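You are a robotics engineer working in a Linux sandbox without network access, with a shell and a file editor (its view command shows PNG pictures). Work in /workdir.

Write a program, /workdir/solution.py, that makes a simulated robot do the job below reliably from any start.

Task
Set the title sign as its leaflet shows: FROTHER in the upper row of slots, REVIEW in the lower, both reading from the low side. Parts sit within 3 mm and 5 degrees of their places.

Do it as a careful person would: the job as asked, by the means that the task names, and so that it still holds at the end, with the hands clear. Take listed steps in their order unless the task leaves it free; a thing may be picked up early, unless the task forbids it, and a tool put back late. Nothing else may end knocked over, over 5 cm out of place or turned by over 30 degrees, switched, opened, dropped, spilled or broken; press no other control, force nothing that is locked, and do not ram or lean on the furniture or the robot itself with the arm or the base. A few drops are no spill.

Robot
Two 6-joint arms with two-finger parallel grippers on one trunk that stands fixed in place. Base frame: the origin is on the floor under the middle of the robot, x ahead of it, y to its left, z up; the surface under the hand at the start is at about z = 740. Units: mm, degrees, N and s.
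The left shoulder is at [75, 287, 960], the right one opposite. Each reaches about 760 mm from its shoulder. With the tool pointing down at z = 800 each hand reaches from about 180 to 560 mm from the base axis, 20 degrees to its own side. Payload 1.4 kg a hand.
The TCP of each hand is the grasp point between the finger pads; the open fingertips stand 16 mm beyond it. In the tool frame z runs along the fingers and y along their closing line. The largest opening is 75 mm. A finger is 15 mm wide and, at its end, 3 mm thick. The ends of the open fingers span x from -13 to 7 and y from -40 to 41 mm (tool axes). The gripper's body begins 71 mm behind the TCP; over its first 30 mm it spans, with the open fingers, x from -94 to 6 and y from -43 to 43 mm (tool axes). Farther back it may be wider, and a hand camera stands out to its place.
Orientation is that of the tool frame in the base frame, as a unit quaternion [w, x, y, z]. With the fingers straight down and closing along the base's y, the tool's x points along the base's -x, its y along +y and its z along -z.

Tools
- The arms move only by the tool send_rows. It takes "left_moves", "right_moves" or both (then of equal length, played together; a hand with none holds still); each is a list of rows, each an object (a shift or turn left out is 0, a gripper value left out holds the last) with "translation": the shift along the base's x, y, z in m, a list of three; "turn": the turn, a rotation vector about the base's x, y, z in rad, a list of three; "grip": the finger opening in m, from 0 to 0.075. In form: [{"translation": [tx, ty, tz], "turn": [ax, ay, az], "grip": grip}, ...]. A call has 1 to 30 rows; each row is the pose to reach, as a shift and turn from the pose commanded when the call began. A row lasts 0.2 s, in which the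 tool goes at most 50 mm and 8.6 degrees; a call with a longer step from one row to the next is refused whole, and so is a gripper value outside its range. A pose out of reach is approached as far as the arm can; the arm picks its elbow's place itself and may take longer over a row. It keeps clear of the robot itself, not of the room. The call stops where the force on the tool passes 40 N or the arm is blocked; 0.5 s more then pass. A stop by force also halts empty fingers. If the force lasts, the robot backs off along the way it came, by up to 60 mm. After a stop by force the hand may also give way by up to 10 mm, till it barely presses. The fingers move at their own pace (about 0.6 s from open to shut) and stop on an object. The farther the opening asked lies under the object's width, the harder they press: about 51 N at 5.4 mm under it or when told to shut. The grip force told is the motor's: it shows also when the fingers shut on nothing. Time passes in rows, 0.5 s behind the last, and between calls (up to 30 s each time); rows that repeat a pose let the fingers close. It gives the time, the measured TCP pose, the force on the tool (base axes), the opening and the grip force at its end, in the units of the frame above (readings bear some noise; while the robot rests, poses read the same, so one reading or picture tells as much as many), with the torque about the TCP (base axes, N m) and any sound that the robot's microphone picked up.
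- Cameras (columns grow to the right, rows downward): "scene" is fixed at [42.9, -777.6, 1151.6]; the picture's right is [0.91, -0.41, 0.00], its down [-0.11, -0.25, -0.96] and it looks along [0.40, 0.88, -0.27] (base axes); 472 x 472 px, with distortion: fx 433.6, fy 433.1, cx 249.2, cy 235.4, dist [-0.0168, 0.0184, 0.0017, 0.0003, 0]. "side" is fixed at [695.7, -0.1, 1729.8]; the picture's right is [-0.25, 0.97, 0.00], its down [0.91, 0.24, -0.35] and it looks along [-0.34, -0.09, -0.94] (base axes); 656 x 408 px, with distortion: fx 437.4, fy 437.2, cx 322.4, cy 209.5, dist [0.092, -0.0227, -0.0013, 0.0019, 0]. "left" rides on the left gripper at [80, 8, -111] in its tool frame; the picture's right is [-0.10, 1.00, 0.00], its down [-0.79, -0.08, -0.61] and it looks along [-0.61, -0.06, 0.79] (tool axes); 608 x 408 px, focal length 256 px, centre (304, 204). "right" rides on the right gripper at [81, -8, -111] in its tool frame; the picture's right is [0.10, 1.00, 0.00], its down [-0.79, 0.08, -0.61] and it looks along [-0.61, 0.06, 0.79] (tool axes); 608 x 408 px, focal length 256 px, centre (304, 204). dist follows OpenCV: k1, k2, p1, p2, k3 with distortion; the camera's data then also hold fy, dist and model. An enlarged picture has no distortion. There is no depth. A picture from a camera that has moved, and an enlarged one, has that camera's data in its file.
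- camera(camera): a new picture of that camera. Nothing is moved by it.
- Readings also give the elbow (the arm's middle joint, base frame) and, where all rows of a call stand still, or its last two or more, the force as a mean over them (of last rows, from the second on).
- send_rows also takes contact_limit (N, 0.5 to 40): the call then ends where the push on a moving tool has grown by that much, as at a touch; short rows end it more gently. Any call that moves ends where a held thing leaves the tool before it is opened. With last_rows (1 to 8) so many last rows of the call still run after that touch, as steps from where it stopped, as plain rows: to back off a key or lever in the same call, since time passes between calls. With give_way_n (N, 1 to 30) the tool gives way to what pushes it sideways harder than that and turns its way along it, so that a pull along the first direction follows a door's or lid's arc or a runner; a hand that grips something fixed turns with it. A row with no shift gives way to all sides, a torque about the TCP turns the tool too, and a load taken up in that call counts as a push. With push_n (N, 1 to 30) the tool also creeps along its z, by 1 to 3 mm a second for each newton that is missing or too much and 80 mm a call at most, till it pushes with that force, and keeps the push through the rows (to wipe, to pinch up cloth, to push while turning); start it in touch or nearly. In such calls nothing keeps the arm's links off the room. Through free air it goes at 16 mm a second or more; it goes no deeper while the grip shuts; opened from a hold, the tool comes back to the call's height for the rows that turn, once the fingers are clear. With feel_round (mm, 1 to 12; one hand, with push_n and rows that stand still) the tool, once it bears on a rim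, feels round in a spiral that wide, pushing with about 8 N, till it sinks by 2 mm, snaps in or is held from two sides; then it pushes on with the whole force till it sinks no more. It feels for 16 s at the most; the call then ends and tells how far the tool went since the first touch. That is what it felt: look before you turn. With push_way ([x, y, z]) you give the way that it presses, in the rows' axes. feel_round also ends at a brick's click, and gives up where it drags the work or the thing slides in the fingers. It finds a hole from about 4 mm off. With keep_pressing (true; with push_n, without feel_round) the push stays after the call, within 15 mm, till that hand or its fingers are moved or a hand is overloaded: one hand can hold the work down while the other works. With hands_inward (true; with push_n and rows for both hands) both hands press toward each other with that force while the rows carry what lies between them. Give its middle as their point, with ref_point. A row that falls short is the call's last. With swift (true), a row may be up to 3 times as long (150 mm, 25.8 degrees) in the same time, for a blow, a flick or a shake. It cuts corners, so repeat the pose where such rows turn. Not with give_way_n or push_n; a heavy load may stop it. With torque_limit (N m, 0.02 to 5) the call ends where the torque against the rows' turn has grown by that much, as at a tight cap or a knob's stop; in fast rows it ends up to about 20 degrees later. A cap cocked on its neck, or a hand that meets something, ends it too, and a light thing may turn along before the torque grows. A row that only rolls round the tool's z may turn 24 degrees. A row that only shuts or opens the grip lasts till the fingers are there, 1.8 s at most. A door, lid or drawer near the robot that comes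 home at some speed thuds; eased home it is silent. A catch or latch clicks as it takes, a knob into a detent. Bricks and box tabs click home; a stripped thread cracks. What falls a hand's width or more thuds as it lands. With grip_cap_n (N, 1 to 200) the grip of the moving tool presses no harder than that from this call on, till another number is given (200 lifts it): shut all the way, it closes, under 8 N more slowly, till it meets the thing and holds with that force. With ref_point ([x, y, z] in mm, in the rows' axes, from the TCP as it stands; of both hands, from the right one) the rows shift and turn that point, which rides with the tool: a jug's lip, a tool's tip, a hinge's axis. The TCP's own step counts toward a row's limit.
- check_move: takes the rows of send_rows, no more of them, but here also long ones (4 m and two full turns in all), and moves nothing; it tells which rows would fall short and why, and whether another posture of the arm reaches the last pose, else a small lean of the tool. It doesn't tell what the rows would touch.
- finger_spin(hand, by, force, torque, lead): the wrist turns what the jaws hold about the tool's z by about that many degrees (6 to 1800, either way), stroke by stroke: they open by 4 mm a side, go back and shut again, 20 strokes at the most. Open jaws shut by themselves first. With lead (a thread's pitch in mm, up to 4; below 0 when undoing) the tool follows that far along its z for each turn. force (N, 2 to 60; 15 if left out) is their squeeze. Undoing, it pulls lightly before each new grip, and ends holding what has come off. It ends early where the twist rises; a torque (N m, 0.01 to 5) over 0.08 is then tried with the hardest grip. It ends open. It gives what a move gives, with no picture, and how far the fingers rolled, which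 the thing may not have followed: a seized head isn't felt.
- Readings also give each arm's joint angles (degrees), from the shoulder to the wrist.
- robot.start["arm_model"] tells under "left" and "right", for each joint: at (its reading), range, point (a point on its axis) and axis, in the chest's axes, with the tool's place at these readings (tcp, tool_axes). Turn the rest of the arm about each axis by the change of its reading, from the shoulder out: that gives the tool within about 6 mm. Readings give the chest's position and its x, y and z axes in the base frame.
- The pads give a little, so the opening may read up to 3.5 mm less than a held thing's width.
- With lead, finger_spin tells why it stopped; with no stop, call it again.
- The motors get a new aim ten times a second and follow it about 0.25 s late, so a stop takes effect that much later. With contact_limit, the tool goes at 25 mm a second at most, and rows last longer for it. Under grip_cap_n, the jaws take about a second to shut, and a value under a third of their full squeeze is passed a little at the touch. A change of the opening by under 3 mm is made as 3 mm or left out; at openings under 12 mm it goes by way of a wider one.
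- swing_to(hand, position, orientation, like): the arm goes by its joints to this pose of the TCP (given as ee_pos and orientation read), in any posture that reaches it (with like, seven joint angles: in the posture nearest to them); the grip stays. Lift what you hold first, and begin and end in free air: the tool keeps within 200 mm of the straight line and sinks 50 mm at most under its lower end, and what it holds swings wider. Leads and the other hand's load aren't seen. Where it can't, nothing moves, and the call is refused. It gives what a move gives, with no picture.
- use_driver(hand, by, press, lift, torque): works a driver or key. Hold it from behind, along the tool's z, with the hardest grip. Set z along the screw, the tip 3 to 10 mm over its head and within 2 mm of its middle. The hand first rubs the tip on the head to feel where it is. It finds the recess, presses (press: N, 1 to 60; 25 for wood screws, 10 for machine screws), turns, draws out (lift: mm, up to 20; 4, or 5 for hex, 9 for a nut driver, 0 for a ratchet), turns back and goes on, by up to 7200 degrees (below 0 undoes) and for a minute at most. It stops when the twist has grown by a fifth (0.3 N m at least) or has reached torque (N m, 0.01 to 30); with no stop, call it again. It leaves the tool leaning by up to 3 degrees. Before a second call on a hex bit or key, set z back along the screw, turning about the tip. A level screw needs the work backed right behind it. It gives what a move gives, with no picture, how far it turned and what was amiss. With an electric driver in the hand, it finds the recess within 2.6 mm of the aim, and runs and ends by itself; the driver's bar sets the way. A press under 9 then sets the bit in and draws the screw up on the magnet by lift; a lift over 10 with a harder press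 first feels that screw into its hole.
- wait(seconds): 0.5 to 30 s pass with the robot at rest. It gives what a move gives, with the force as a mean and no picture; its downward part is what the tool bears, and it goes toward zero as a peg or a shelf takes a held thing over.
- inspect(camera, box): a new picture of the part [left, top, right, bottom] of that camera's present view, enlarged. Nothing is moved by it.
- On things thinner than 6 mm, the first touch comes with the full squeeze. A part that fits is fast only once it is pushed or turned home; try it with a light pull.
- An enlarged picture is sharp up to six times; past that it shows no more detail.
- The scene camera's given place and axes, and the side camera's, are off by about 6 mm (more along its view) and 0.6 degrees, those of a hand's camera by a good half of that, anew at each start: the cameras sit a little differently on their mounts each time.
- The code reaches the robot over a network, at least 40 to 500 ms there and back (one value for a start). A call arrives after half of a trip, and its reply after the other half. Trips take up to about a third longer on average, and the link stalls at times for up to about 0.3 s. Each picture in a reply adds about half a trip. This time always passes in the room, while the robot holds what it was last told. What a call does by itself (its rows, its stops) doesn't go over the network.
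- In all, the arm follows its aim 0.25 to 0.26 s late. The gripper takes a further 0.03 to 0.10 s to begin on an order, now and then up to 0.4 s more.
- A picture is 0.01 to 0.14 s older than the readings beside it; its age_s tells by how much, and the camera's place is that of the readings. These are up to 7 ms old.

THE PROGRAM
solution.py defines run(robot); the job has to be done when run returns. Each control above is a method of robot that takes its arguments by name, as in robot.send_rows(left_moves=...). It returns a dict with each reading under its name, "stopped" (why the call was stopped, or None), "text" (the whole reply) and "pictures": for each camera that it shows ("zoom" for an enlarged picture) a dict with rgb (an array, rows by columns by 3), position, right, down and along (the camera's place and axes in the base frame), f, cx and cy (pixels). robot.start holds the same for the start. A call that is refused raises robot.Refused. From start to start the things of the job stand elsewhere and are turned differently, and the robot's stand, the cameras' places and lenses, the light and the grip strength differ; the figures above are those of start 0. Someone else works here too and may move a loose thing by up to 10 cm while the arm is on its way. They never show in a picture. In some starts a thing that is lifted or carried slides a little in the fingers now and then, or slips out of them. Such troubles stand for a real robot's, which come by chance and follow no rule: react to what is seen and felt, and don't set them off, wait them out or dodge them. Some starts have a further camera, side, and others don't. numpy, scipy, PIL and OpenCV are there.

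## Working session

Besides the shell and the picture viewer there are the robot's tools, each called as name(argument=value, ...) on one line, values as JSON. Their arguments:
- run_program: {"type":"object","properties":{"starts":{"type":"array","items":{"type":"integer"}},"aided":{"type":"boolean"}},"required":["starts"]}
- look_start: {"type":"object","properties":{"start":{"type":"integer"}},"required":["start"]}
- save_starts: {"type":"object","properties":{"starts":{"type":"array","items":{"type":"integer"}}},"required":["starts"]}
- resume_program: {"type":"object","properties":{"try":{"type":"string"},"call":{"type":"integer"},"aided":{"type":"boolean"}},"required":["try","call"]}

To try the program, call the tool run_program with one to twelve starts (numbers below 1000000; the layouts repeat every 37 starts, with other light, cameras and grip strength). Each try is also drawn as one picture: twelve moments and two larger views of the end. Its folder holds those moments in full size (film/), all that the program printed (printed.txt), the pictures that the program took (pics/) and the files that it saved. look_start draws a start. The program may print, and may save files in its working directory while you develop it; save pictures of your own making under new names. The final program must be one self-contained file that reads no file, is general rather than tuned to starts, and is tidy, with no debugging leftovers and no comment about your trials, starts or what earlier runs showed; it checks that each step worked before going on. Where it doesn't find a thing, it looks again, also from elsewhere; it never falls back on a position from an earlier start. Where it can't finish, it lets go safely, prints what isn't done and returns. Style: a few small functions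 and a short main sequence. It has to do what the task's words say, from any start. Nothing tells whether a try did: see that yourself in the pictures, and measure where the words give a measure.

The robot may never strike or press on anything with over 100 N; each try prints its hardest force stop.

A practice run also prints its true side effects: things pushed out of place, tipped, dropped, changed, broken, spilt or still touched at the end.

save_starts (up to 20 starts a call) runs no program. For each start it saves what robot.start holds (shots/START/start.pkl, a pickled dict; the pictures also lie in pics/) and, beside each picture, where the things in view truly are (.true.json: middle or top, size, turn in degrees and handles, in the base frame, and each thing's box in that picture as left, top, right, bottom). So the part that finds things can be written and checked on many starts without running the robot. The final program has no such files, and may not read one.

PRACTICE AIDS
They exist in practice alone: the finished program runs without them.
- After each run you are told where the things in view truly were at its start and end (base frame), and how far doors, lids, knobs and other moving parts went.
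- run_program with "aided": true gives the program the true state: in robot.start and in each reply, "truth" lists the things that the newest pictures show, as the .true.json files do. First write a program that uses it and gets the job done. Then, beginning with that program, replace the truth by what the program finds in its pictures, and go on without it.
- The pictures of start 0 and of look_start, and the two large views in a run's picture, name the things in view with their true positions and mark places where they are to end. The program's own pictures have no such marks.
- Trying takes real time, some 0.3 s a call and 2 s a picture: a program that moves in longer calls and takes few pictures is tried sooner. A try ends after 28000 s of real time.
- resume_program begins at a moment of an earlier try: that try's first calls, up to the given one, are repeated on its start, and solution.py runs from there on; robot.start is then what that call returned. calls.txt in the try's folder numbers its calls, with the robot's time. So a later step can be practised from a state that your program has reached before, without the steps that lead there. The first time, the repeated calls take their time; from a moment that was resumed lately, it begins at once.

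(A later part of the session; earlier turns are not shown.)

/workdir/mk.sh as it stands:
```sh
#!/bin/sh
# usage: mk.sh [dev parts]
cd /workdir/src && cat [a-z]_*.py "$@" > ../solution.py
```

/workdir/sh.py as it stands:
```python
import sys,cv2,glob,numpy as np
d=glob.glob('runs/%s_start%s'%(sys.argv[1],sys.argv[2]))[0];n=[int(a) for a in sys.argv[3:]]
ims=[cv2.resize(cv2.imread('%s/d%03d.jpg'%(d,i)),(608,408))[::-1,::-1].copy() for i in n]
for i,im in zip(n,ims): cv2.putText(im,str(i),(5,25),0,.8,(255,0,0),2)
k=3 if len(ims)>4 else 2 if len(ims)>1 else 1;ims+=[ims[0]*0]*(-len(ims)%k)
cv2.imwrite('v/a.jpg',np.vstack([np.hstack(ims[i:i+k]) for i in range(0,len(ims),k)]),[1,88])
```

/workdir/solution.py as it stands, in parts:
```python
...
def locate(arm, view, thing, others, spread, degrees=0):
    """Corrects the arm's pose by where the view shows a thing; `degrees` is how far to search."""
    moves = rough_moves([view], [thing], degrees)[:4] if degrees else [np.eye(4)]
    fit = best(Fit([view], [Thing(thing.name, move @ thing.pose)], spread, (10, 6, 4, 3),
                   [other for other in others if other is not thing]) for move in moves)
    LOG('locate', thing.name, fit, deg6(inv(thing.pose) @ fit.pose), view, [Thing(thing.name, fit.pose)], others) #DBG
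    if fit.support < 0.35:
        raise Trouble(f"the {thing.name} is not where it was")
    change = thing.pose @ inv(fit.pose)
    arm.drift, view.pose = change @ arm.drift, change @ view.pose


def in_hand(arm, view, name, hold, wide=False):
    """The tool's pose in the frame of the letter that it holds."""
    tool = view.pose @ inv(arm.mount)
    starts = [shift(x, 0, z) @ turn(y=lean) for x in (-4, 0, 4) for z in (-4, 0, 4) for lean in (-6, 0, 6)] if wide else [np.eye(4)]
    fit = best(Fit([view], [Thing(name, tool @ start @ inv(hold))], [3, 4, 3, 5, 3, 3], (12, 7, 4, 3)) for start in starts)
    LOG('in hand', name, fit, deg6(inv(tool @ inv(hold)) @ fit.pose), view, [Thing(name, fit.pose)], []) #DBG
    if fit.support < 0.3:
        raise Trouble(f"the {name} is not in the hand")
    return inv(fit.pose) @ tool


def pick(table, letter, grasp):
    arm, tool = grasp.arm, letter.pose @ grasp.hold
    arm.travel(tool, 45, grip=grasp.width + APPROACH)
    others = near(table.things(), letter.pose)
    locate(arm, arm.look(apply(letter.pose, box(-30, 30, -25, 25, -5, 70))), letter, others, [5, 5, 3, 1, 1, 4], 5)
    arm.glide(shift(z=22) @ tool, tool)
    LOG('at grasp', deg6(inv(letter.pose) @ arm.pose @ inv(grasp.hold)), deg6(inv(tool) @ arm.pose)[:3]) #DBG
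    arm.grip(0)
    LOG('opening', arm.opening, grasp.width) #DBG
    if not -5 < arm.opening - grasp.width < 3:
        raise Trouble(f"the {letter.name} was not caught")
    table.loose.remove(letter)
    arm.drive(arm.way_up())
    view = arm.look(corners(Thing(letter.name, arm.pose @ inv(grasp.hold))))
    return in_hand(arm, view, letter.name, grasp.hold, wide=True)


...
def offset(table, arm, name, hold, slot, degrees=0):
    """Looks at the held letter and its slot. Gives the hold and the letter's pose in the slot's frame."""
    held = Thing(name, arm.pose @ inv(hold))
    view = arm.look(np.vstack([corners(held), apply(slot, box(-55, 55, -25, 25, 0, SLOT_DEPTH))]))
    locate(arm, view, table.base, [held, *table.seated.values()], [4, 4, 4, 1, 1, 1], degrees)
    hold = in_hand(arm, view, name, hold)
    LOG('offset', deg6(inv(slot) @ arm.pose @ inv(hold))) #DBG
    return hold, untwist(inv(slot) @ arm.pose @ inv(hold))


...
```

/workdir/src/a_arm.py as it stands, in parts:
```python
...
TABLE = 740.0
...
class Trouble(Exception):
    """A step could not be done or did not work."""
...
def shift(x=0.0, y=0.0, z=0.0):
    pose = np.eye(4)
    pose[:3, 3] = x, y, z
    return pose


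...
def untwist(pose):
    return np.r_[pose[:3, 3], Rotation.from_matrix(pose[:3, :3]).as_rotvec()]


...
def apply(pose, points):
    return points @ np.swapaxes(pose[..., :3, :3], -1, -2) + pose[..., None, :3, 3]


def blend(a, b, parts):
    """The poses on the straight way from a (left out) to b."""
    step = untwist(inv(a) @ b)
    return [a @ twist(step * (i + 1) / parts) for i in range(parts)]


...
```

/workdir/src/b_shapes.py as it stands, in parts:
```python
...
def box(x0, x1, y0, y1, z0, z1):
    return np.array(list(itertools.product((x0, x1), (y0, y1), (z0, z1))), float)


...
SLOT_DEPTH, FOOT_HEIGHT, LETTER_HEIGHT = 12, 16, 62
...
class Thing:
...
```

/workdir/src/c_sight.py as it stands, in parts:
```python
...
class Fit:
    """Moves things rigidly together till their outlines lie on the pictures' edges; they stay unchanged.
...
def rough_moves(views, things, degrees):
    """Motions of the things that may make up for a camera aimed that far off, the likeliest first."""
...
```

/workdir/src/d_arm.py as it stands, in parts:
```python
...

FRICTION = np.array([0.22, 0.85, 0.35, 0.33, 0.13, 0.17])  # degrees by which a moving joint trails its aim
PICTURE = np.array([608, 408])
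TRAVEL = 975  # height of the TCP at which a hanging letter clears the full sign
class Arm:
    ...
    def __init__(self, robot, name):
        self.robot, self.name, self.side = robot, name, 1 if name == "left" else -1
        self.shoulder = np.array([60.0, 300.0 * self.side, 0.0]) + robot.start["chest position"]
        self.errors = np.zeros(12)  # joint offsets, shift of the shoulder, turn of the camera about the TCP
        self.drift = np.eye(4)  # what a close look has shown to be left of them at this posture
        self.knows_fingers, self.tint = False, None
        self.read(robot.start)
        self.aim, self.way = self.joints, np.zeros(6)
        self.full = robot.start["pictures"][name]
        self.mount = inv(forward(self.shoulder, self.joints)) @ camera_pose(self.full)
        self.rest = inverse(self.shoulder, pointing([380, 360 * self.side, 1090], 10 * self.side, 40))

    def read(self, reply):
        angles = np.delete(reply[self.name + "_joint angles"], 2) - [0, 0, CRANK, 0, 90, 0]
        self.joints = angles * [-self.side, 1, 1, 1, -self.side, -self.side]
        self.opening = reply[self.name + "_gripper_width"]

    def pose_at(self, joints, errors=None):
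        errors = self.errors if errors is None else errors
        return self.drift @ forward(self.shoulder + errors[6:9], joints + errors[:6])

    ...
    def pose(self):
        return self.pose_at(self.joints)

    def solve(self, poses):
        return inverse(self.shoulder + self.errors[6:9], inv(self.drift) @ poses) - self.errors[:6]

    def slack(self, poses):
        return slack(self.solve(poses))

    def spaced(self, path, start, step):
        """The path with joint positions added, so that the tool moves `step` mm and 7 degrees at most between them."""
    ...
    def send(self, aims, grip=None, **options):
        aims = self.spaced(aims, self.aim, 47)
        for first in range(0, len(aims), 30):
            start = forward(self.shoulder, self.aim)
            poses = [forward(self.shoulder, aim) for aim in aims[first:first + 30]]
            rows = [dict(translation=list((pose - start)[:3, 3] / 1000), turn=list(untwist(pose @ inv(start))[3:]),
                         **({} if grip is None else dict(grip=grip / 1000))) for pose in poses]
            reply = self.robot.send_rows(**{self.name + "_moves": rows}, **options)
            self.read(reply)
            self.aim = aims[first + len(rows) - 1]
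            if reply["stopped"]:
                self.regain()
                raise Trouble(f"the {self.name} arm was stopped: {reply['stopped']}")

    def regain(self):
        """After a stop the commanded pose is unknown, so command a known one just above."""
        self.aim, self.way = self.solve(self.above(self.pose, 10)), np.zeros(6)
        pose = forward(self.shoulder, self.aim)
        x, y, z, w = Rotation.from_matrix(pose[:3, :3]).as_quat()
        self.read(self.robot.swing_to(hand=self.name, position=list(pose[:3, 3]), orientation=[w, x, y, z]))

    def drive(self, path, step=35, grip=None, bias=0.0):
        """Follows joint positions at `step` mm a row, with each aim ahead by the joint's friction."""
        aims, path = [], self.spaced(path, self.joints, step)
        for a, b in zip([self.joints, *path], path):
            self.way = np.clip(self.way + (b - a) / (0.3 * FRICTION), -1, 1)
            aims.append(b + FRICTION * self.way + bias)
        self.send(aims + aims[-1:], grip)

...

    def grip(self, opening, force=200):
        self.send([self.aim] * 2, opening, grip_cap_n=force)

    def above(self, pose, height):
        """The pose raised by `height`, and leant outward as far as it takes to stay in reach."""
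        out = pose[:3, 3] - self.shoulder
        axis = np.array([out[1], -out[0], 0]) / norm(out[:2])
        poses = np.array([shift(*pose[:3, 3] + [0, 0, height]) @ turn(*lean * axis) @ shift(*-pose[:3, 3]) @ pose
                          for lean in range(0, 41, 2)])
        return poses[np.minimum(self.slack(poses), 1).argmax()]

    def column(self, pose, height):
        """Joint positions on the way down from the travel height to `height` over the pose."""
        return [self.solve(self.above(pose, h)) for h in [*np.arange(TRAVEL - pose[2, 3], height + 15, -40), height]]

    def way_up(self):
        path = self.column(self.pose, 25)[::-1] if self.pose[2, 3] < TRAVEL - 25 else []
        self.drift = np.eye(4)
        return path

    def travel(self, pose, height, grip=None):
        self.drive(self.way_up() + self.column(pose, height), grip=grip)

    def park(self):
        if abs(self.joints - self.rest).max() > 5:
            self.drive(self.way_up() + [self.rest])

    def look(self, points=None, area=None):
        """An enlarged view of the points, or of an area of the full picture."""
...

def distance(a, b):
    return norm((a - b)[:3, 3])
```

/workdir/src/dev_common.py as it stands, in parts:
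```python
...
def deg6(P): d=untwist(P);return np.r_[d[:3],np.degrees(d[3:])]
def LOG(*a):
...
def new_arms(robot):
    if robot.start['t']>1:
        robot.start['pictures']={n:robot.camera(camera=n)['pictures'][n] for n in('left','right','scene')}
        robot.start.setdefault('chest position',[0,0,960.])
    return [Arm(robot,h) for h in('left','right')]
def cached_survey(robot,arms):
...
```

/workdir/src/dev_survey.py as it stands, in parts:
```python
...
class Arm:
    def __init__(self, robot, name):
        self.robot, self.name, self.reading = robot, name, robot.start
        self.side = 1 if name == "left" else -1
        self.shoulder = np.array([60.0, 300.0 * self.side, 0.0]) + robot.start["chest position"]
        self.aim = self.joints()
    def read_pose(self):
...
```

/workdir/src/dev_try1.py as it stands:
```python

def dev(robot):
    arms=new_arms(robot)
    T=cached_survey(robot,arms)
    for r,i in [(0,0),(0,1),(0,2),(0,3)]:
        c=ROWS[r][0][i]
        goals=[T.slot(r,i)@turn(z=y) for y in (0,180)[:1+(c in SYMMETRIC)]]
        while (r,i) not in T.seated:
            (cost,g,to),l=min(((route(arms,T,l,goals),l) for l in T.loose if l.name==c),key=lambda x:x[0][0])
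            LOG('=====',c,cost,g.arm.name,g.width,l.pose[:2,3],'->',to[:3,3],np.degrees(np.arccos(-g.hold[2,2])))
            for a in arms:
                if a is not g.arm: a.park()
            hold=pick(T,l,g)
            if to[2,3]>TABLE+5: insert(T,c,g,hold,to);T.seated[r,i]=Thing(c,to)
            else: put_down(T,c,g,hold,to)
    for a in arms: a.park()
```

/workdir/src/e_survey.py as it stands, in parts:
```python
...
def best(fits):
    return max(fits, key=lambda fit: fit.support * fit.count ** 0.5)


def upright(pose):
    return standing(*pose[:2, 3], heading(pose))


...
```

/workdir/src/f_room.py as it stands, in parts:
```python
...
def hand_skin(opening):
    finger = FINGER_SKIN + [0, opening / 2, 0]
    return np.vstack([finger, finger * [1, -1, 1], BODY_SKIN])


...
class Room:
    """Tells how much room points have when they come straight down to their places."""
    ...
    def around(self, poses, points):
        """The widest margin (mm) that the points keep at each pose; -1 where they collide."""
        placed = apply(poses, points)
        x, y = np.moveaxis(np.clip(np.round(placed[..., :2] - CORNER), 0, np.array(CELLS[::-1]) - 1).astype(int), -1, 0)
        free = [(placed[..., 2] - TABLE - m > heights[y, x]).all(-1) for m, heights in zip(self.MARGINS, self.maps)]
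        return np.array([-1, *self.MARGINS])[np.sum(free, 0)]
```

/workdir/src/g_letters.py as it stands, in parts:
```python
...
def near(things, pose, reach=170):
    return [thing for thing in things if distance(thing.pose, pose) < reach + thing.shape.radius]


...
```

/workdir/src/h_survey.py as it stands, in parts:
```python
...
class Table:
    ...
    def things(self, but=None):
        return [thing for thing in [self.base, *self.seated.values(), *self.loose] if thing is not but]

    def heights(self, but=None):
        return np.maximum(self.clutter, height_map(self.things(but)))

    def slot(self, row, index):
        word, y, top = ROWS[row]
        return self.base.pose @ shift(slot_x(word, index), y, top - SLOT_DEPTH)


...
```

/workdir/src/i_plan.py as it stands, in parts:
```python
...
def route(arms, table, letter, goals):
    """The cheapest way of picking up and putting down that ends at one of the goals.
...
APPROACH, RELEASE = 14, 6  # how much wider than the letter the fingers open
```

```bash
cd /workdir; export OMP_NUM_THREADS=1
python - <<'E'
s=open('src/d_arm.py').read()
s=s.replace("""FRICTION = np.array([0.22, 0.85, 0.35, 0.33, 0.13, 0.17])  # degrees by which a moving joint trails its aim
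""","""# A sway that dies out leaves each joint in the middle of its friction and play; NOD sways only up and down.
SWAY, NOD = np.array([0.6, 0.9, 0.3, 0.4, 0.4, 0.4]), np.array([0, 0.9, 0.3, 0.4, 0, 0])
DYING = (-1.5, 1.25, -1, 0.75, -0.5, 0.25, 0, 0)
""")
s=s.replace("self.aim, self.way = self.joints, np.zeros(6)","self.aim = self.joints")
s=s.replace("self.aim, self.way = self.solve(self.above(self.pose, 10)), np.zeros(6)","self.aim = self.solve(self.above(self.pose, 10))")
a=s.index("    def drive(");b=s.index("    def grip(")
s=s[:a]+'''    def drive(self, path, grip=None):
        self.send(path + path[-1:], grip)

    def line(self, start, goal, step):
        """Joint positions along a straight way, `step` mm apart."""
        path = self.solve(np.array(blend(start, goal, int(distance(start, goal) / step) + 1)))
        if slack(path).min() < -9:
            raise Trouble(f"the {self.name} arm can't reach")
        return list(path)

    def glide(self, goal, step=12, sway=None, by=None):
        """Moves straight to the goal, after settling at the pose `by` if there is one."""
        start, path = self.pose_at(self.aim), []
        if by is not None:
            start, path = by, settled(self.line(start, by, 15), SWAY)
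        self.drive(settled(path + self.line(start, goal, step), sway))

'''+s[b:]
s=s.replace("self.drive(self.way_up() + self.column(pose, height), grip=grip)","self.drive(settled(self.way_up() + self.column(pose, height), SWAY), grip)")
s=s.replace("""def distance(a, b):""","""def settled(path, sway):
    return path if sway is None else path + [path[-1] + part * sway for part in DYING[:-1]]


def distance(a, b):""").replace("0.25, 0, 0)\n","0.25, 0)\n").replace("DYING[:-1]","DYING")
s=s.replace("aims = self.spaced(aims, self.aim, 47)","aims = self.spaced(aims, self.aim, 42)")
open('src/d_arm.py','w').write(s)
E
cat > src/j_work.py <<'E'


# ---------------------------------------------------------------- picking and placing

def corners(*things):
    return np.vstack([apply(thing.pose, thing.shape.corners) for thing in things])


def seek(view, thing, others, spread, degrees):
    """The best fit of a thing in a close view, searched for that many degrees around."""
    middle = apply(thing.pose, thing.shape.middle[None])
    starts = [shift(*(apply(move, middle) - middle)[0]) for move in rough_moves([view], [thing], degrees)[:6]]
    return best(Fit([view], [Thing(thing.name, start @ thing.pose)], spread, (12, 7, 4, 3),
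                    [other for other in others if other is not thing]) for start in [np.eye(4), *starts])


def locate(arm, view, thing, others, spread):
    """Corrects the arm's pose by where the view shows a thing."""
    fit = seek(view, thing, others, spread, 5)
    LOG('locate', thing.name, fit, deg6(inv(thing.pose) @ fit.pose), view, [Thing(thing.name, fit.pose)], others) #DBG
    if fit.support < 0.35:
        raise Trouble(f"the {thing.name} is not where it was")
    change = thing.pose @ inv(fit.pose)
    arm.drift, view.pose = change @ arm.drift, change @ view.pose


def in_hand(arm, view, name, hold, others=()):
    """The tool's pose in the frame of the letter that it holds."""
    tool = view.pose @ inv(arm.mount)
    fit = seek(view, Thing(name, tool @ inv(hold)), others, [3, 4, 3, 6, 3, 3], 6)
    LOG('in hand', name, fit, deg6(inv(tool @ inv(hold)) @ fit.pose), view, [Thing(name, fit.pose)], others) #DBG
    if fit.support < 0.3:
        raise Trouble(f"the {name} is not in the hand")
    return inv(fit.pose) @ tool


def lower(arm, tool, by):
    """Comes straight down to a pose in free air, and checks the height."""
    arm.glide(tool, sway=NOD, by=by)
    for _ in range(3):
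        high = arm.pose[2, 3] - tool[2, 3]
        LOG('high', high) #DBG
        if abs(high) < 3:
            break
        arm.glide(shift(z=-high / 2) @ tool, sway=NOD)


def pick(table, letter, grasp):
    arm, tool = grasp.arm, letter.pose @ grasp.hold
    arm.travel(tool, 50, grip=grasp.width + APPROACH)
    view = arm.look(apply(letter.pose, box(-30, 30, -25, 25, -5, 70)))
    locate(arm, view, letter, near(table.things(), letter.pose), [5, 5, 4, 1, 1, 4])
    lower(arm, tool, arm.above(tool, 32))
    LOG('at grasp', deg6(inv(letter.pose) @ arm.pose @ inv(grasp.hold))) #DBG
    hold = inv(letter.pose) @ arm.pose
    arm.grip(0)
    LOG('opening', arm.opening, grasp.width) #DBG
    if not -5 < arm.opening - grasp.width < 3:
        raise Trouble(f"the {letter.name} was not caught")
    table.loose.remove(letter)
    return hold


def let_go(arm, opening):
    arm.grip(opening)
    arm.glide(arm.above(arm.pose_at(arm.aim), 35))


def put_down(table, name, grasp, hold, stance):
    arm = grasp.arm
    arm.travel(stance @ hold, 30)
    hold = in_hand(arm, arm.look(corners(Thing(name, arm.pose @ inv(hold)))), name, hold)
    arm.glide(shift(z=-9) @ stance @ hold, step=5)
    LOG('down', deg6(inv(stance) @ arm.pose @ inv(hold))) #DBG
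    table.loose.append(Thing(name, upright(arm.pose @ inv(hold))))
    let_go(arm, grasp.width + APPROACH)


def offset(table, arm, name, hold, slot):
    """Looks at the held letter and its slot. Gives the hold and the letter's pose in the slot's frame."""
    held = Thing(name, arm.pose @ inv(hold))
    view = arm.look(np.vstack([corners(held), apply(slot, box(-55, 55, -25, 25, 0, SLOT_DEPTH))]))
    locate(arm, view, table.base, [held, *table.seated.values()], [4, 4, 4, 1, 1, 1])
    hold = in_hand(arm, view, name, hold, [table.base])
    LOG('offset', deg6(inv(slot) @ arm.pose @ inv(hold))) #DBG
    return hold, untwist(inv(slot) @ arm.pose @ inv(hold))


def insert(table, name, grasp, hold, slot):
    arm = grasp.arm
    arm.travel(slot @ hold, SLOT_DEPTH + 22)
    hold, off = offset(table, arm, name, hold, slot)
    for _ in range(5):
        arm.glide(shift(z=-8) @ slot @ hold, step=5, by=shift(z=SLOT_DEPTH + 10) @ slot @ hold)
        hold, off = offset(table, arm, name, hold, slot)
        if off[2] < 6:
            break
    let_go(arm, grasp.width + RELEASE)
E
python - <<'E'
s=open('/workdir/src/dev_try1.py').read()
s=s.replace("[(0,0),(0,1),(0,2),(0,3)]","[(r,i) for r in(0,1) for i in range(7-r)]")
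s=s.replace("            LOG('====='","            if g is None: LOG('NO ROUTE',c);break\n            LOG('====='")
open('/workdir/src/dev_try1.py','w').write(s)
E
./mk.sh dev_common.py dev_try1.py
```

```text
(no output)
```

run_program(starts=[0,9], aided=true)

```text
start 0: the program ran to its end; ended at 128 s after 81 calls; force stops 0; side effects: ts r6 is still touched; picture: runs/018_start0/film.png
truly, at the start (base frame, mm): stepped sign base middle [559.0, -8.0, 781.0], turned -89.0 degrees; f letter block middle [434.0, 145.0, 771.0], turned -93.0 degrees; r letter block middle [331.0, 81.0, 771.0], turned 94.0 degrees; o letter block middle [299.0, 147.0, 771.0], turned 64.0 degrees; t letter block middle [375.0, 94.0, 771.0], turned -52.0 degrees; h letter block middle [357.0, 163.0, 771.0], turned -173.0 degrees; e letter block middle [327.0, -99.0, 771.0], turned 112.0 degrees; r letter block middle [456.0, -162.0, 771.0], turned 173.0 degrees; r letter block middle [420.0, -112.0, 771.0], turned -25.0 degrees; e letter block middle [357.0, -23.0, 771.0], turned -70.0 degrees; v letter block middle [423.0, -35.0, 771.0], turned -64.0 degrees; i letter block middle [367.0, -179.0, 771.0], turned -158.0 degrees; e letter block middle [471.0, 54.0, 771.0], turned 60.0 degrees; w letter block middle [246.0, -87.0, 771.0], turned -41.0 degrees; l letter block middle [280.0, -180.0, 771.0], turned -71.0 degrees; p letter block middle [280.0, 45.0, 771.0], turned -75.0 degrees
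truly, at the end (base frame, mm): stepped sign base middle [559.0, -8.0, 781.0], turned -89.0 degrees; f letter block middle [581.0, 121.0, 842.0], turned -89.0 degrees; r letter block middle [331.0, 81.0, 771.0], turned 94.0 degrees; o letter block middle [302.0, 154.0, 771.0], turned 63.0 degrees; t letter block middle [375.0, 94.0, 771.0], turned -52.0 degrees; h letter block middle [357.0, 163.0, 771.0], turned -173.0 degrees; e letter block middle [327.0, -99.0, 771.0], turned 112.0 degrees; r letter block middle [296.0, 139.0, 806.0], turned -28.0 degrees; r letter block middle [420.0, -112.0, 771.0], turned -25.0 degrees; e letter block middle [357.0, -23.0, 771.0], turned -70.0 degrees; v letter block middle [423.0, -35.0, 771.0], turned -64.0 degrees; i letter block middle [367.0, -179.0, 771.0], turned -158.0 degrees; e letter block middle [471.0, 54.0, 771.0], turned 60.0 degrees; w letter block middle [246.0, -87.0, 771.0], turned -41.0 degrees; p letter block middle [280.0, 45.0, 771.0], turned -75.0 degrees; address label middle [505.0, -360.0, 815.0], turned -90.0 degrees
EXC

start 9: the program ran to its end; ended at 549 s after 244 calls; force stops 0; side effects: none; picture: runs/018_start9/film.png
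truly, at the start (base frame, mm): stepped sign base middle [567.0, -90.0, 781.0], turned -88.0 degrees; f letter block middle [370.0, -217.0, 771.0], turned 144.0 degrees; r letter block middle [362.0, -16.0, 771.0], turned 33.0 degrees; o letter block middle [367.0, 61.0, 771.0], turned 31.0 degrees; t letter block middle [424.0, -161.0, 771.0], turned 137.0 degrees; h letter block middle [616.0, 163.0, 771.0], turned 61.0 degrees; e letter block middle [426.0, -84.0, 771.0], turned -13.0 degrees; r letter block middle [477.0, -5.0, 771.0], turned -171.0 degrees; r letter block middle [457.0, -235.0, 771.0], turned -118.0 degrees; e letter block middle [476.0, 136.0, 771.0], turned -44.0 degrees; v letter block middle [293.0, -265.0, 771.0], turned -178.0 degrees; i letter block middle [368.0, -147.0, 771.0], turned -41.0 degrees; e letter block middle [412.0, 180.0, 771.0], turned 8.0 degrees; w letter block middle [274.0, -27.0, 771.0], turned 105.0 degrees; l letter block middle [280.0, -180.0, 771.0], turned -71.0 degrees; p letter block middle [280.0, 45.0, 771.0], turned -75.0 degrees
truly, at the end (base frame, mm): stepped sign base middle [567.0, -90.0, 781.0], turned -88.0 degrees; f letter block middle [586.0, 40.0, 842.0], turned -88.0 degrees; r letter block middle [597.0, -218.0, 842.0], turned -88.0 degrees; o letter block middle [590.0, -45.0, 842.0], turned -88.0 degrees; t letter block middle [591.0, -89.0, 842.0], turned 92.0 degrees; h letter block middle [616.0, 163.0, 771.0], turned 61.0 degrees; e letter block middle [595.0, -175.0, 842.0], turned -88.0 degrees; r letter block middle [535.0, 16.0, 782.0], turned -88.0 degrees; r letter block middle [588.0, -3.0, 842.0], turned -87.0 degrees; e letter block middle [537.0, -27.0, 782.0], turned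 -88.0 degrees; v letter block middle [508.0, -68.0, 762.0], turned -96.0 degrees; i letter block middle [541.0, -112.0, 782.0], turned -88.0 degrees; e letter block middle [556.0, -151.0, 793.0], turned -89.0 degrees; w letter block middle [505.0, -209.0, 761.0], turned 67.0 degrees; address label middle [505.0, -360.0, 815.0], turned -90.0 degrees; tamper box middle [335.0, -325.0, 760.0], turned 0.0 degrees
```

```bash
cd /workdir; grep -v -e '^locate base' -e '^high' -e '^in hand' -e '^opening' runs/018_start0/log.txt | cut -c1-110; tail -n 7 runs/018_start9/log.txt
```

```text
===== F 2.3 left 32.0 [428.7 139.7] -> [576.5 116.6 810. ] 24.0
locate F s0.69 n165 [-0.4 -0.7 -0.6  0.4  0.6  0.4] #1
at grasp [ 0.4 -0.1  0.8  0.1  0.   0. ]
offset [-1.7 -4.3 27.6 -1.3 -0.7 -0.1]
offset [-2.7  1.2 12.   0.6  0.   0.1]
offset [ 0.3 -0.   1.4  0.1  0.4 -0.1]
===== R 3.3 left 32.0 [ 451.6 -167.2] -> [577.4  73.6 810. ] 42.0
locate R s0.62 n180 [ 0.6  8.7  5.2  1.3  0.2 -0.8] #8
at grasp [-0.1 -0.7 -0.6 -0.2  0.1  0.1]
offset [-1.1  0.8 30.7 -0.1 -1.1 -0.5]
offset [ 0.4  0.2  1.3 -1.   0.2 -0.3]
===== O 5.3 left 12 [293.7 141.3] -> [440. 125. 740.] 15.0
locate O s0.29 n154 [ 2.5 16.6 16.4  1.3 -0.  -0.3] #13
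Traceback (most recent call last):
  File "solution.py", line 1081, in run
    try: dev(robot)
         ~~~^^^^^^^
  File "solution.py", line 1096, in dev
    hold=pick(T,l,g)
  File "solution.py", line 997, in pick
    locate(arm, view, letter, near(table.things(), letter.pose), [5, 5, 4, 1, 1, 4])
    ~~~~~~^^^^^^^^^^^^^^^^^^^^^^^^^^^^^^^^^^^^^^^^^^^^^^^^^^^^^^^^^^^^^^^^^^^^^^^^^^
  File "solution.py", line 967, in locate
    raise Trouble(f"the {thing.name} is not where it was")
<run_path>.Trouble: the O is not where it was

offset [ 2.1 -3.3 12.7 -0.9  0.2  0.8]
locate base s0.74 n121 [-0.5 -0.4 -0.2  0.1 -0.1 -0. ] #105
in hand W s0.48 n228 [ 0.2 -0.1 -0.2  0.1 -0.5 -0.4] #106
offset [ 0.5 -4.2 12.2 -0.6 -0.8 -0.4]
locate base s0.77 n120 [ 0.7 -0.  -0.6 -0.  -0.1 -0. ] #107
in hand W s0.52 n227 [-0.1  0.3  0.6 -0.3  0.5  0. ] #108
offset [ 0.4 -2.1 13.  -1.1  0.4 -0.1]
```

```bash
cd /workdir; grep -v -e '^locate' -e '^high' -e '^in hand' -e '^opening' -e '^at grasp' runs/018_start9/log.txt | cut -c1-100; sed -n 74,81p runs/018_start0/calls.txt | cut -c1-150; grep -A3 -B1 '#12' runs/018_start0/log.txt; python sh.py 018 0 8 10 12 13
```

```text
===== F 4.6 right 12 [ 376.5 -215.5] -> [ 390. -225.  740.] 15.0
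down [-3.1  1.1 -0.5  0.2  0.5 -0.2]
===== F 2.5 left 32.0 [ 393.2 -224.4] -> [590.7  44.1 810. ] 39.0
offset [-0.9  2.1 29.7  0.4  0.1 -0.8]
offset [-0.3  0.6  1.5  2.3 -0.   0.6]
===== R 3.2 right 32.0 [ 463.7 -232.3] -> [592.7   1.1 810. ] 48.0
offset [ 2.2 -1.4 27.4 -1.6 -0.3  0.6]
offset [-1.6 -0.5 10.8 -2.8  0.1 -0.6]
offset [-2.   7.6 11.8  4.2  0.8  0.2]
offset [-0.9  1.  10.2  1.9  0.5 -0. ]
offset [-3.   9.5 12.1  0.1  0.8 -0. ]
offset [-0.9  0.5  1.2  1.1  0.4  0.1]
===== O 3.0 right 32.0 [369.9  62.5] -> [594.8 -41.8 810. ] 36.0
offset [ 3.9  0.1 31.  -0.6 -0.1 -0.1]
offset [-1.2  0.9  9.9 -0.6  0.2 -0.2]
offset [-0.7  0.9  0.7  1.6  0.1  0.1]
===== T 2.9 right 32.0 [ 429.7 -158.8] -> [596.8 -84.8 810. ] 36.0
offset [-1.7 -1.  28.6  0.5 -0.5 -0.1]
offset [ 0.5  0.5  2.7  0.1 -0.4  0. ]
NO ROUTE H
===== E 2.4 right 32.0 [430.8 -81.7] -> [ 600.9 -170.7  810. ] 30.0
offset [ 0.9 -2.9 28.1 -1.1  0.1  0.3]
offset [-0.7 -0.1  1.1  0.3 -0.2 -0.2]
===== R 2.7 right 32.0 [365.9 -14.6] -> [ 602.9 -213.6  810. ] 30.0
offset [ 1.1 -1.5 32.5 -0.9  0.1  0.5]
offset [-1.   0.1 10.2 -0.2  0.  -0.2]
offset [ 1.   2.8 10.5  2.3  0.   0.1]
offset [-0.1  0.8  9.4  3.5 -0.2 -0.5]
offset [-0.1 12.6 11.8  0.8  0.4  0.5]
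offset [-1.2  1.4  9.9  0.8  0.2  0. ]
===== R 2.2 left 32.0 [480.8  -2.1] -> [539.7  20.1 750. ] 24.0
offset [-2.  -0.2 31.2 -0.6  0.1 -0.5]
offset [ 0.9  2.  11.5  0.2 -0.4 -0.3]
offset [ 2.5  2.5 12.4  0.7 -0.5 -0.3]
offset [ 0.2 -0.1  1.5 -0.5 -0.1  0.1]
===== E 2.7 left 32.0 [478.  138.9] -> [541.8 -22.8 750. ] 30.0
offset [-3.  -0.8 28.7 -0.4  0.4 -0. ]
offset [ 2.   3.4  9.8  2.  -0.1 -0. ]
offset [ 1.2  3.2 -0.3 -0.3 -1.2 -0.5]
===== V 2.8 right 32.0 [ 300.1 -264.4] -> [543.8 -65.8 750. ] 24.0
offset [ 3.  -2.4 29.  -1.6 -0.2 -0.7]
offset [-1.1  2.  13.  -0.7  0.  -0. ]
offset [-1.5  2.5 13.3 -0.3  0.2  0. ]
offset [-1.6 15.4  4.2  2.5 -0.2 -0.4]
===== I 2.2 right 20.0 [ 373.6 -145.5] -> [ 545.9 -108.7  750. ] 18.0
offset [ 0.6 -1.  33.  -1.3  0.8  0.4]
offset [-1.8  3.  13.   0.5  0.4  0.2]
offset [-0.3 -2.1  3.2 -0.4  0.3  0.1]
===== E 3.0 right 32.0 [413.4 182.1] -> [ 547.9 -151.7  750. ] 45.0
offset [ 2.8 -2.5 35.1 -1.   0.6  0.4]
offset [-2.8  9.4 12.7  1.2  0.2 -0.1]
offset [-2.9  9.5 12.9  1.8  0.6  0.3]
offset [-2.9  9.5 13.   2.4  0.5 -0.1]
offset [-2.9 11.4 12.9  2.3  0.4 -0.2]
offset [-3.  12.1 12.9  1.7  0.4 -0.1]
===== W 2.4 right 35.0 [278.  -26.7] -> [ 550.  -194.6  750. ] 15.0
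offset [ 0.1  1.3 33.7  0.7 -0.6 -0.6]
offset [ 1.7 -2.9 12.7 -0.6 -0.5  0.4]
offset [ 0.7 -3.1 12.5 -0.4 -0.6 -0.6]
offset [ 2.1 -3.3 12.7 -0.9  0.2  0.8]
offset [ 0.5 -4.2 12.2 -0.6 -0.8 -0.4]
offset [ 0.4 -2.1 13.  -1.1  0.4 -0.1]
74 114.1 s send_rows
75 114.1 s inspect
76 118.4 s send_rows
77 118.5 s inspect
78 120.1 s send_rows
79 121.5 s send_rows
80 127.6 s send_rows
81 127.7 s inspect
locate base s0.65 n112 [ 0.9 -0.4 -0.4  0.3 -0.2 -0.4] #11
in hand R s0.52 n152 [-0.  -0.9  0.2 -0.9  0.  -0.6] #12
offset [ 0.4  0.2  1.3 -1.   0.2 -0.3]
===== O 5.3 left 12 [293.7 141.3] -> [440. 125. 740.] 15.0
locate O s0.29 n154 [ 2.5 16.6 16.4  1.3 -0.  -0.3] #13
```

View /workdir/v/a.jpg

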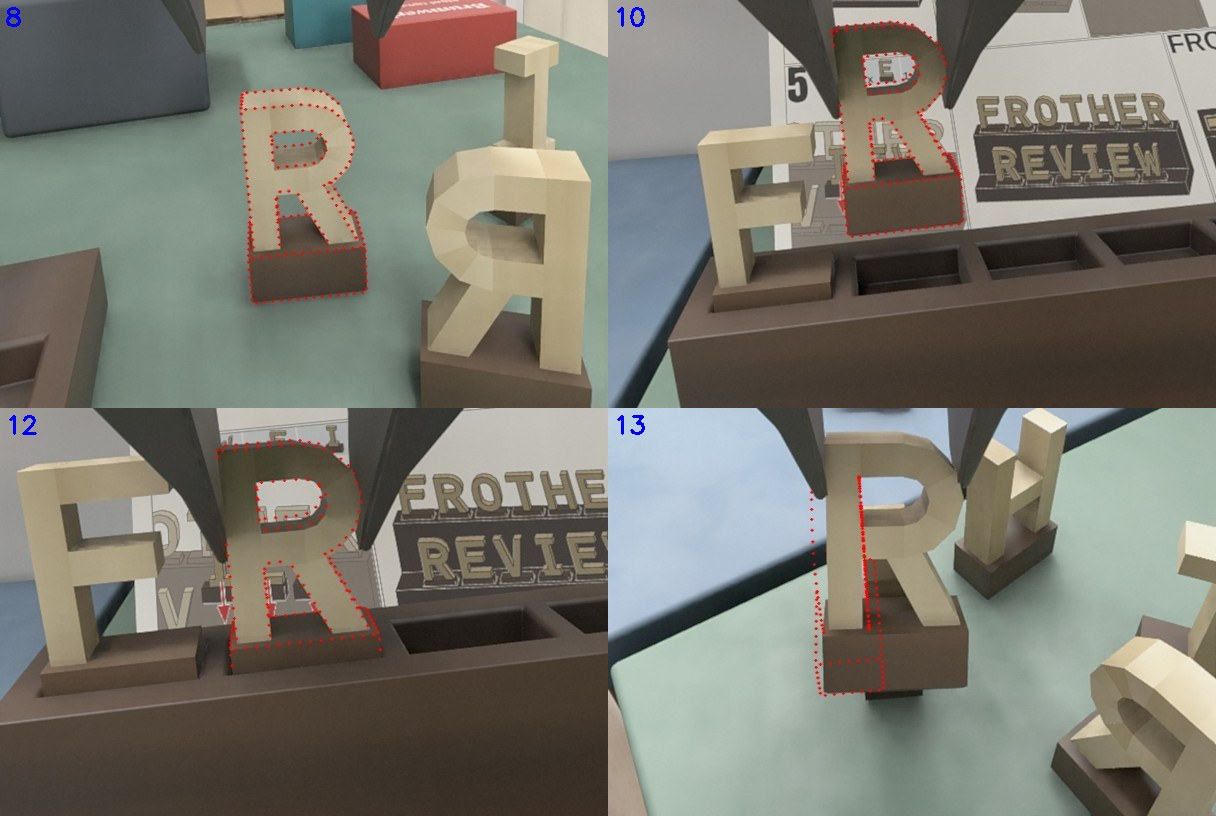

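```bash
cd /workdir; export OMP_NUM_THREADS=1
python - <<'E'
s=open('src/j_work.py').read()
s=s.replace("""    arm.glide(arm.above(arm.pose_at(arm.aim), 35))
""","""    arm.drive(arm.way_up())
""")
open('src/j_work.py','w').write(s)
s=open('src/d_arm.py').read()
s=s.replace("path = self.column(self.pose, 25)[::-1] if self.pose[2, 3] < TRAVEL - 25 else []","path = self.column(self.pose, 20)[::-1] if self.pose[2, 3] < TRAVEL - 25 else [self.aim]")
open('src/d_arm.py','w').write(s)
E
cat > src/dev_ins.py <<'E'

def wiggle(arm,tool,var):
    out=(tool[:3,3]-arm.shoulder)*[1,1,0];out/=norm(out);side=np.cross([0,0,1],out)
    al,ar,az,pl,pr,zend=dict(A=(0,0,0,4,7,-8),B=(6,2.5,0,4,7,-6),C=(6,2,5,4,7,-4),D=(8,3.5,3,5,8,-6))[var]
    P=[];n=26
    for k in range(n):
        f=min(1,(k+1)/3,(n-1-k)/5)
        P.append(shift(*f*(al*np.sin(2*np.pi*k/pl)*side+ar*np.sin(2*np.pi*k/pr)*out)+[0,0,np.interp(k,[0,n-5],[SLOT_DEPTH+4,zend])+f*az*(-1)**k])@tool)
    arm.glide(shift(z=SLOT_DEPTH+12)@tool,sway=SWAY)
    arm.drive(list(arm.solve(np.array(P))))
def dev(robot):
    arms=new_arms(robot)
    T=cached_survey(robot,arms);out=[];rng=np.random.default_rng(1)
    for arm,slots in zip(arms,([(0,2),(1,1),(0,0),(1,2)],[(0,4),(1,4),(0,6),(1,3)])):
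        res=[(route([arm],T,l,[T.slot(*slots[0])]),l) for l in T.loose if l.name in 'ERTHO']
        (cost,g,to),l=min(res,key=lambda x:x[0][0]);LOG('=====',l.name,cost,np.degrees(np.arccos(-g.hold[2,2])))
        if to[2,3]<TABLE+5: continue
        hold=pick(T,l,g);was=l.pose
        for sl in slots:
            slot=T.slot(*sl)
            if arm.slack(shift(z=25)@slot@hold)<1 or Room(T.heights()).around(slot@hold,hand_skin(38))<2: LOG('skip',sl);continue
            for rep in range(2):
                for var in 'ABCD':
                    arm.drive(arm.way_up()+[arm.solve(arm.above(shift(*rng.uniform(-60,20,2),0)@slot@hold,110))])
                    arm.travel(slot@hold,SLOT_DEPTH+22)
                    hold,off=offset(T,arm,l.name,hold,slot);h0=hold;lag=(inv(slot)@arm.pose-inv(slot)@arm.pose_at(arm.aim))[:3,3]
                    wiggle(arm,slot@hold,var)
                    hold,off=offset(T,arm,l.name,hold,slot)
                    LOG('RES',arm.name,sl,var,'lag',lag,'off',off[:3],np.degrees(off[3:]),'slip',deg6(hold@inv(h0))[3:])
        put_down(T,l.name,g,hold,was);arm.park()
E
./mk.sh dev_common.py dev_ins.py
```

```text
(no output)
```

run_program(starts=[0,9], aided=true)

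```text
start 0: the program ran to its end; ended at 1038 s after 445 calls; force stops 0; side effects: none; picture: runs/019_start0/film.png
truly, at the start (base frame, mm): stepped sign base middle [559.0, -8.0, 781.0], turned -89.0 degrees; f letter block middle [434.0, 145.0, 771.0], turned -93.0 degrees; r letter block middle [331.0, 81.0, 771.0], turned 94.0 degrees; o letter block middle [299.0, 147.0, 771.0], turned 64.0 degrees; t letter block middle [375.0, 94.0, 771.0], turned -52.0 degrees; h letter block middle [357.0, 163.0, 771.0], turned -173.0 degrees; e letter block middle [327.0, -99.0, 771.0], turned 112.0 degrees; r letter block middle [456.0, -162.0, 771.0], turned 173.0 degrees; r letter block middle [420.0, -112.0, 771.0], turned -25.0 degrees; e letter block middle [357.0, -23.0, 771.0], turned -70.0 degrees; v letter block middle [423.0, -35.0, 771.0], turned -64.0 degrees; i letter block middle [367.0, -179.0, 771.0], turned -158.0 degrees; e letter block middle [471.0, 54.0, 771.0], turned 60.0 degrees; w letter block middle [246.0, -87.0, 771.0], turned -41.0 degrees; l letter block middle [280.0, -180.0, 771.0], turned -71.0 degrees; p letter block middle [280.0, 45.0, 771.0], turned -75.0 degrees
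truly, at the end (base frame, mm): stepped sign base middle [556.0, -8.0, 781.0], turned -89.0 degrees; f letter block middle [434.0, 145.0, 771.0], turned -93.0 degrees; r letter block middle [331.0, 81.0, 771.0], turned 94.0 degrees; o letter block middle [299.0, 147.0, 771.0], turned 64.0 degrees; t letter block middle [500.0, -37.0, 762.0], turned -90.0 degrees; h letter block middle [357.0, 163.0, 771.0], turned -173.0 degrees; e letter block middle [327.0, -99.0, 771.0], turned 112.0 degrees; r letter block middle [456.0, -162.0, 771.0], turned 173.0 degrees; r letter block middle [420.0, -112.0, 771.0], turned -25.0 degrees; e letter block middle [361.0, -21.0, 771.0], turned -70.0 degrees; v letter block middle [423.0, -35.0, 771.0], turned -64.0 degrees; i letter block middle [367.0, -179.0, 771.0], turned -158.0 degrees; e letter block middle [471.0, 54.0, 771.0], turned 60.0 degrees; w letter block middle [246.0, -87.0, 771.0], turned -41.0 degrees; leaflet middle [773.0, -59.0, 873.0], turned -87.0 degrees; p letter block middle [280.0, 45.0, 771.0], turned -75.0 degrees
EXC

start 9: the program ran to its end; ended at 996 s after 416 calls; force stops 0; side effects: none; picture: runs/019_start9/film.png
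truly, at the start (base frame, mm): stepped sign base middle [567.0, -90.0, 781.0], turned -88.0 degrees; f letter block middle [370.0, -217.0, 771.0], turned 144.0 degrees; r letter block middle [362.0, -16.0, 771.0], turned 33.0 degrees; o letter block middle [367.0, 61.0, 771.0], turned 31.0 degrees; t letter block middle [424.0, -161.0, 771.0], turned 137.0 degrees; h letter block middle [616.0, 163.0, 771.0], turned 61.0 degrees; e letter block middle [426.0, -84.0, 771.0], turned -13.0 degrees; r letter block middle [477.0, -5.0, 771.0], turned -171.0 degrees; r letter block middle [457.0, -235.0, 771.0], turned -118.0 degrees; e letter block middle [476.0, 136.0, 771.0], turned -44.0 degrees; v letter block middle [293.0, -265.0, 771.0], turned -178.0 degrees; i letter block middle [368.0, -147.0, 771.0], turned -41.0 degrees; e letter block middle [412.0, 180.0, 771.0], turned 8.0 degrees; w letter block middle [274.0, -27.0, 771.0], turned 105.0 degrees; l letter block middle [280.0, -180.0, 771.0], turned -71.0 degrees; p letter block middle [280.0, 45.0, 771.0], turned -75.0 degrees
truly, at the end (base frame, mm): stepped sign base middle [559.0, -89.0, 781.0], turned -87.0 degrees; f letter block middle [370.0, -217.0, 771.0], turned 144.0 degrees; r letter block middle [362.0, -16.0, 771.0], turned 33.0 degrees; o letter block middle [371.0, 59.0, 771.0], turned 30.0 degrees; t letter block middle [424.0, -161.0, 771.0], turned 137.0 degrees; h letter block middle [616.0, 163.0, 771.0], turned 61.0 degrees; e letter block middle [426.0, -84.0, 771.0], turned -13.0 degrees; r letter block middle [477.0, -5.0, 771.0], turned -171.0 degrees; r letter block middle [462.0, -237.0, 771.0], turned -118.0 degrees; e letter block middle [476.0, 136.0, 771.0], turned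 -44.0 degrees; v letter block middle [293.0, -265.0, 771.0], turned -178.0 degrees; i letter block middle [368.0, -147.0, 771.0], turned -41.0 degrees; e letter block middle [412.0, 180.0, 771.0], turned 8.0 degrees; w letter block middle [274.0, -27.0, 771.0], turned 105.0 degrees; address label middle [505.0, -360.0, 815.0], turned -90.0 degrees; tamper box middle [335.0, -325.0, 760.0], turned 0.0 degrees
```

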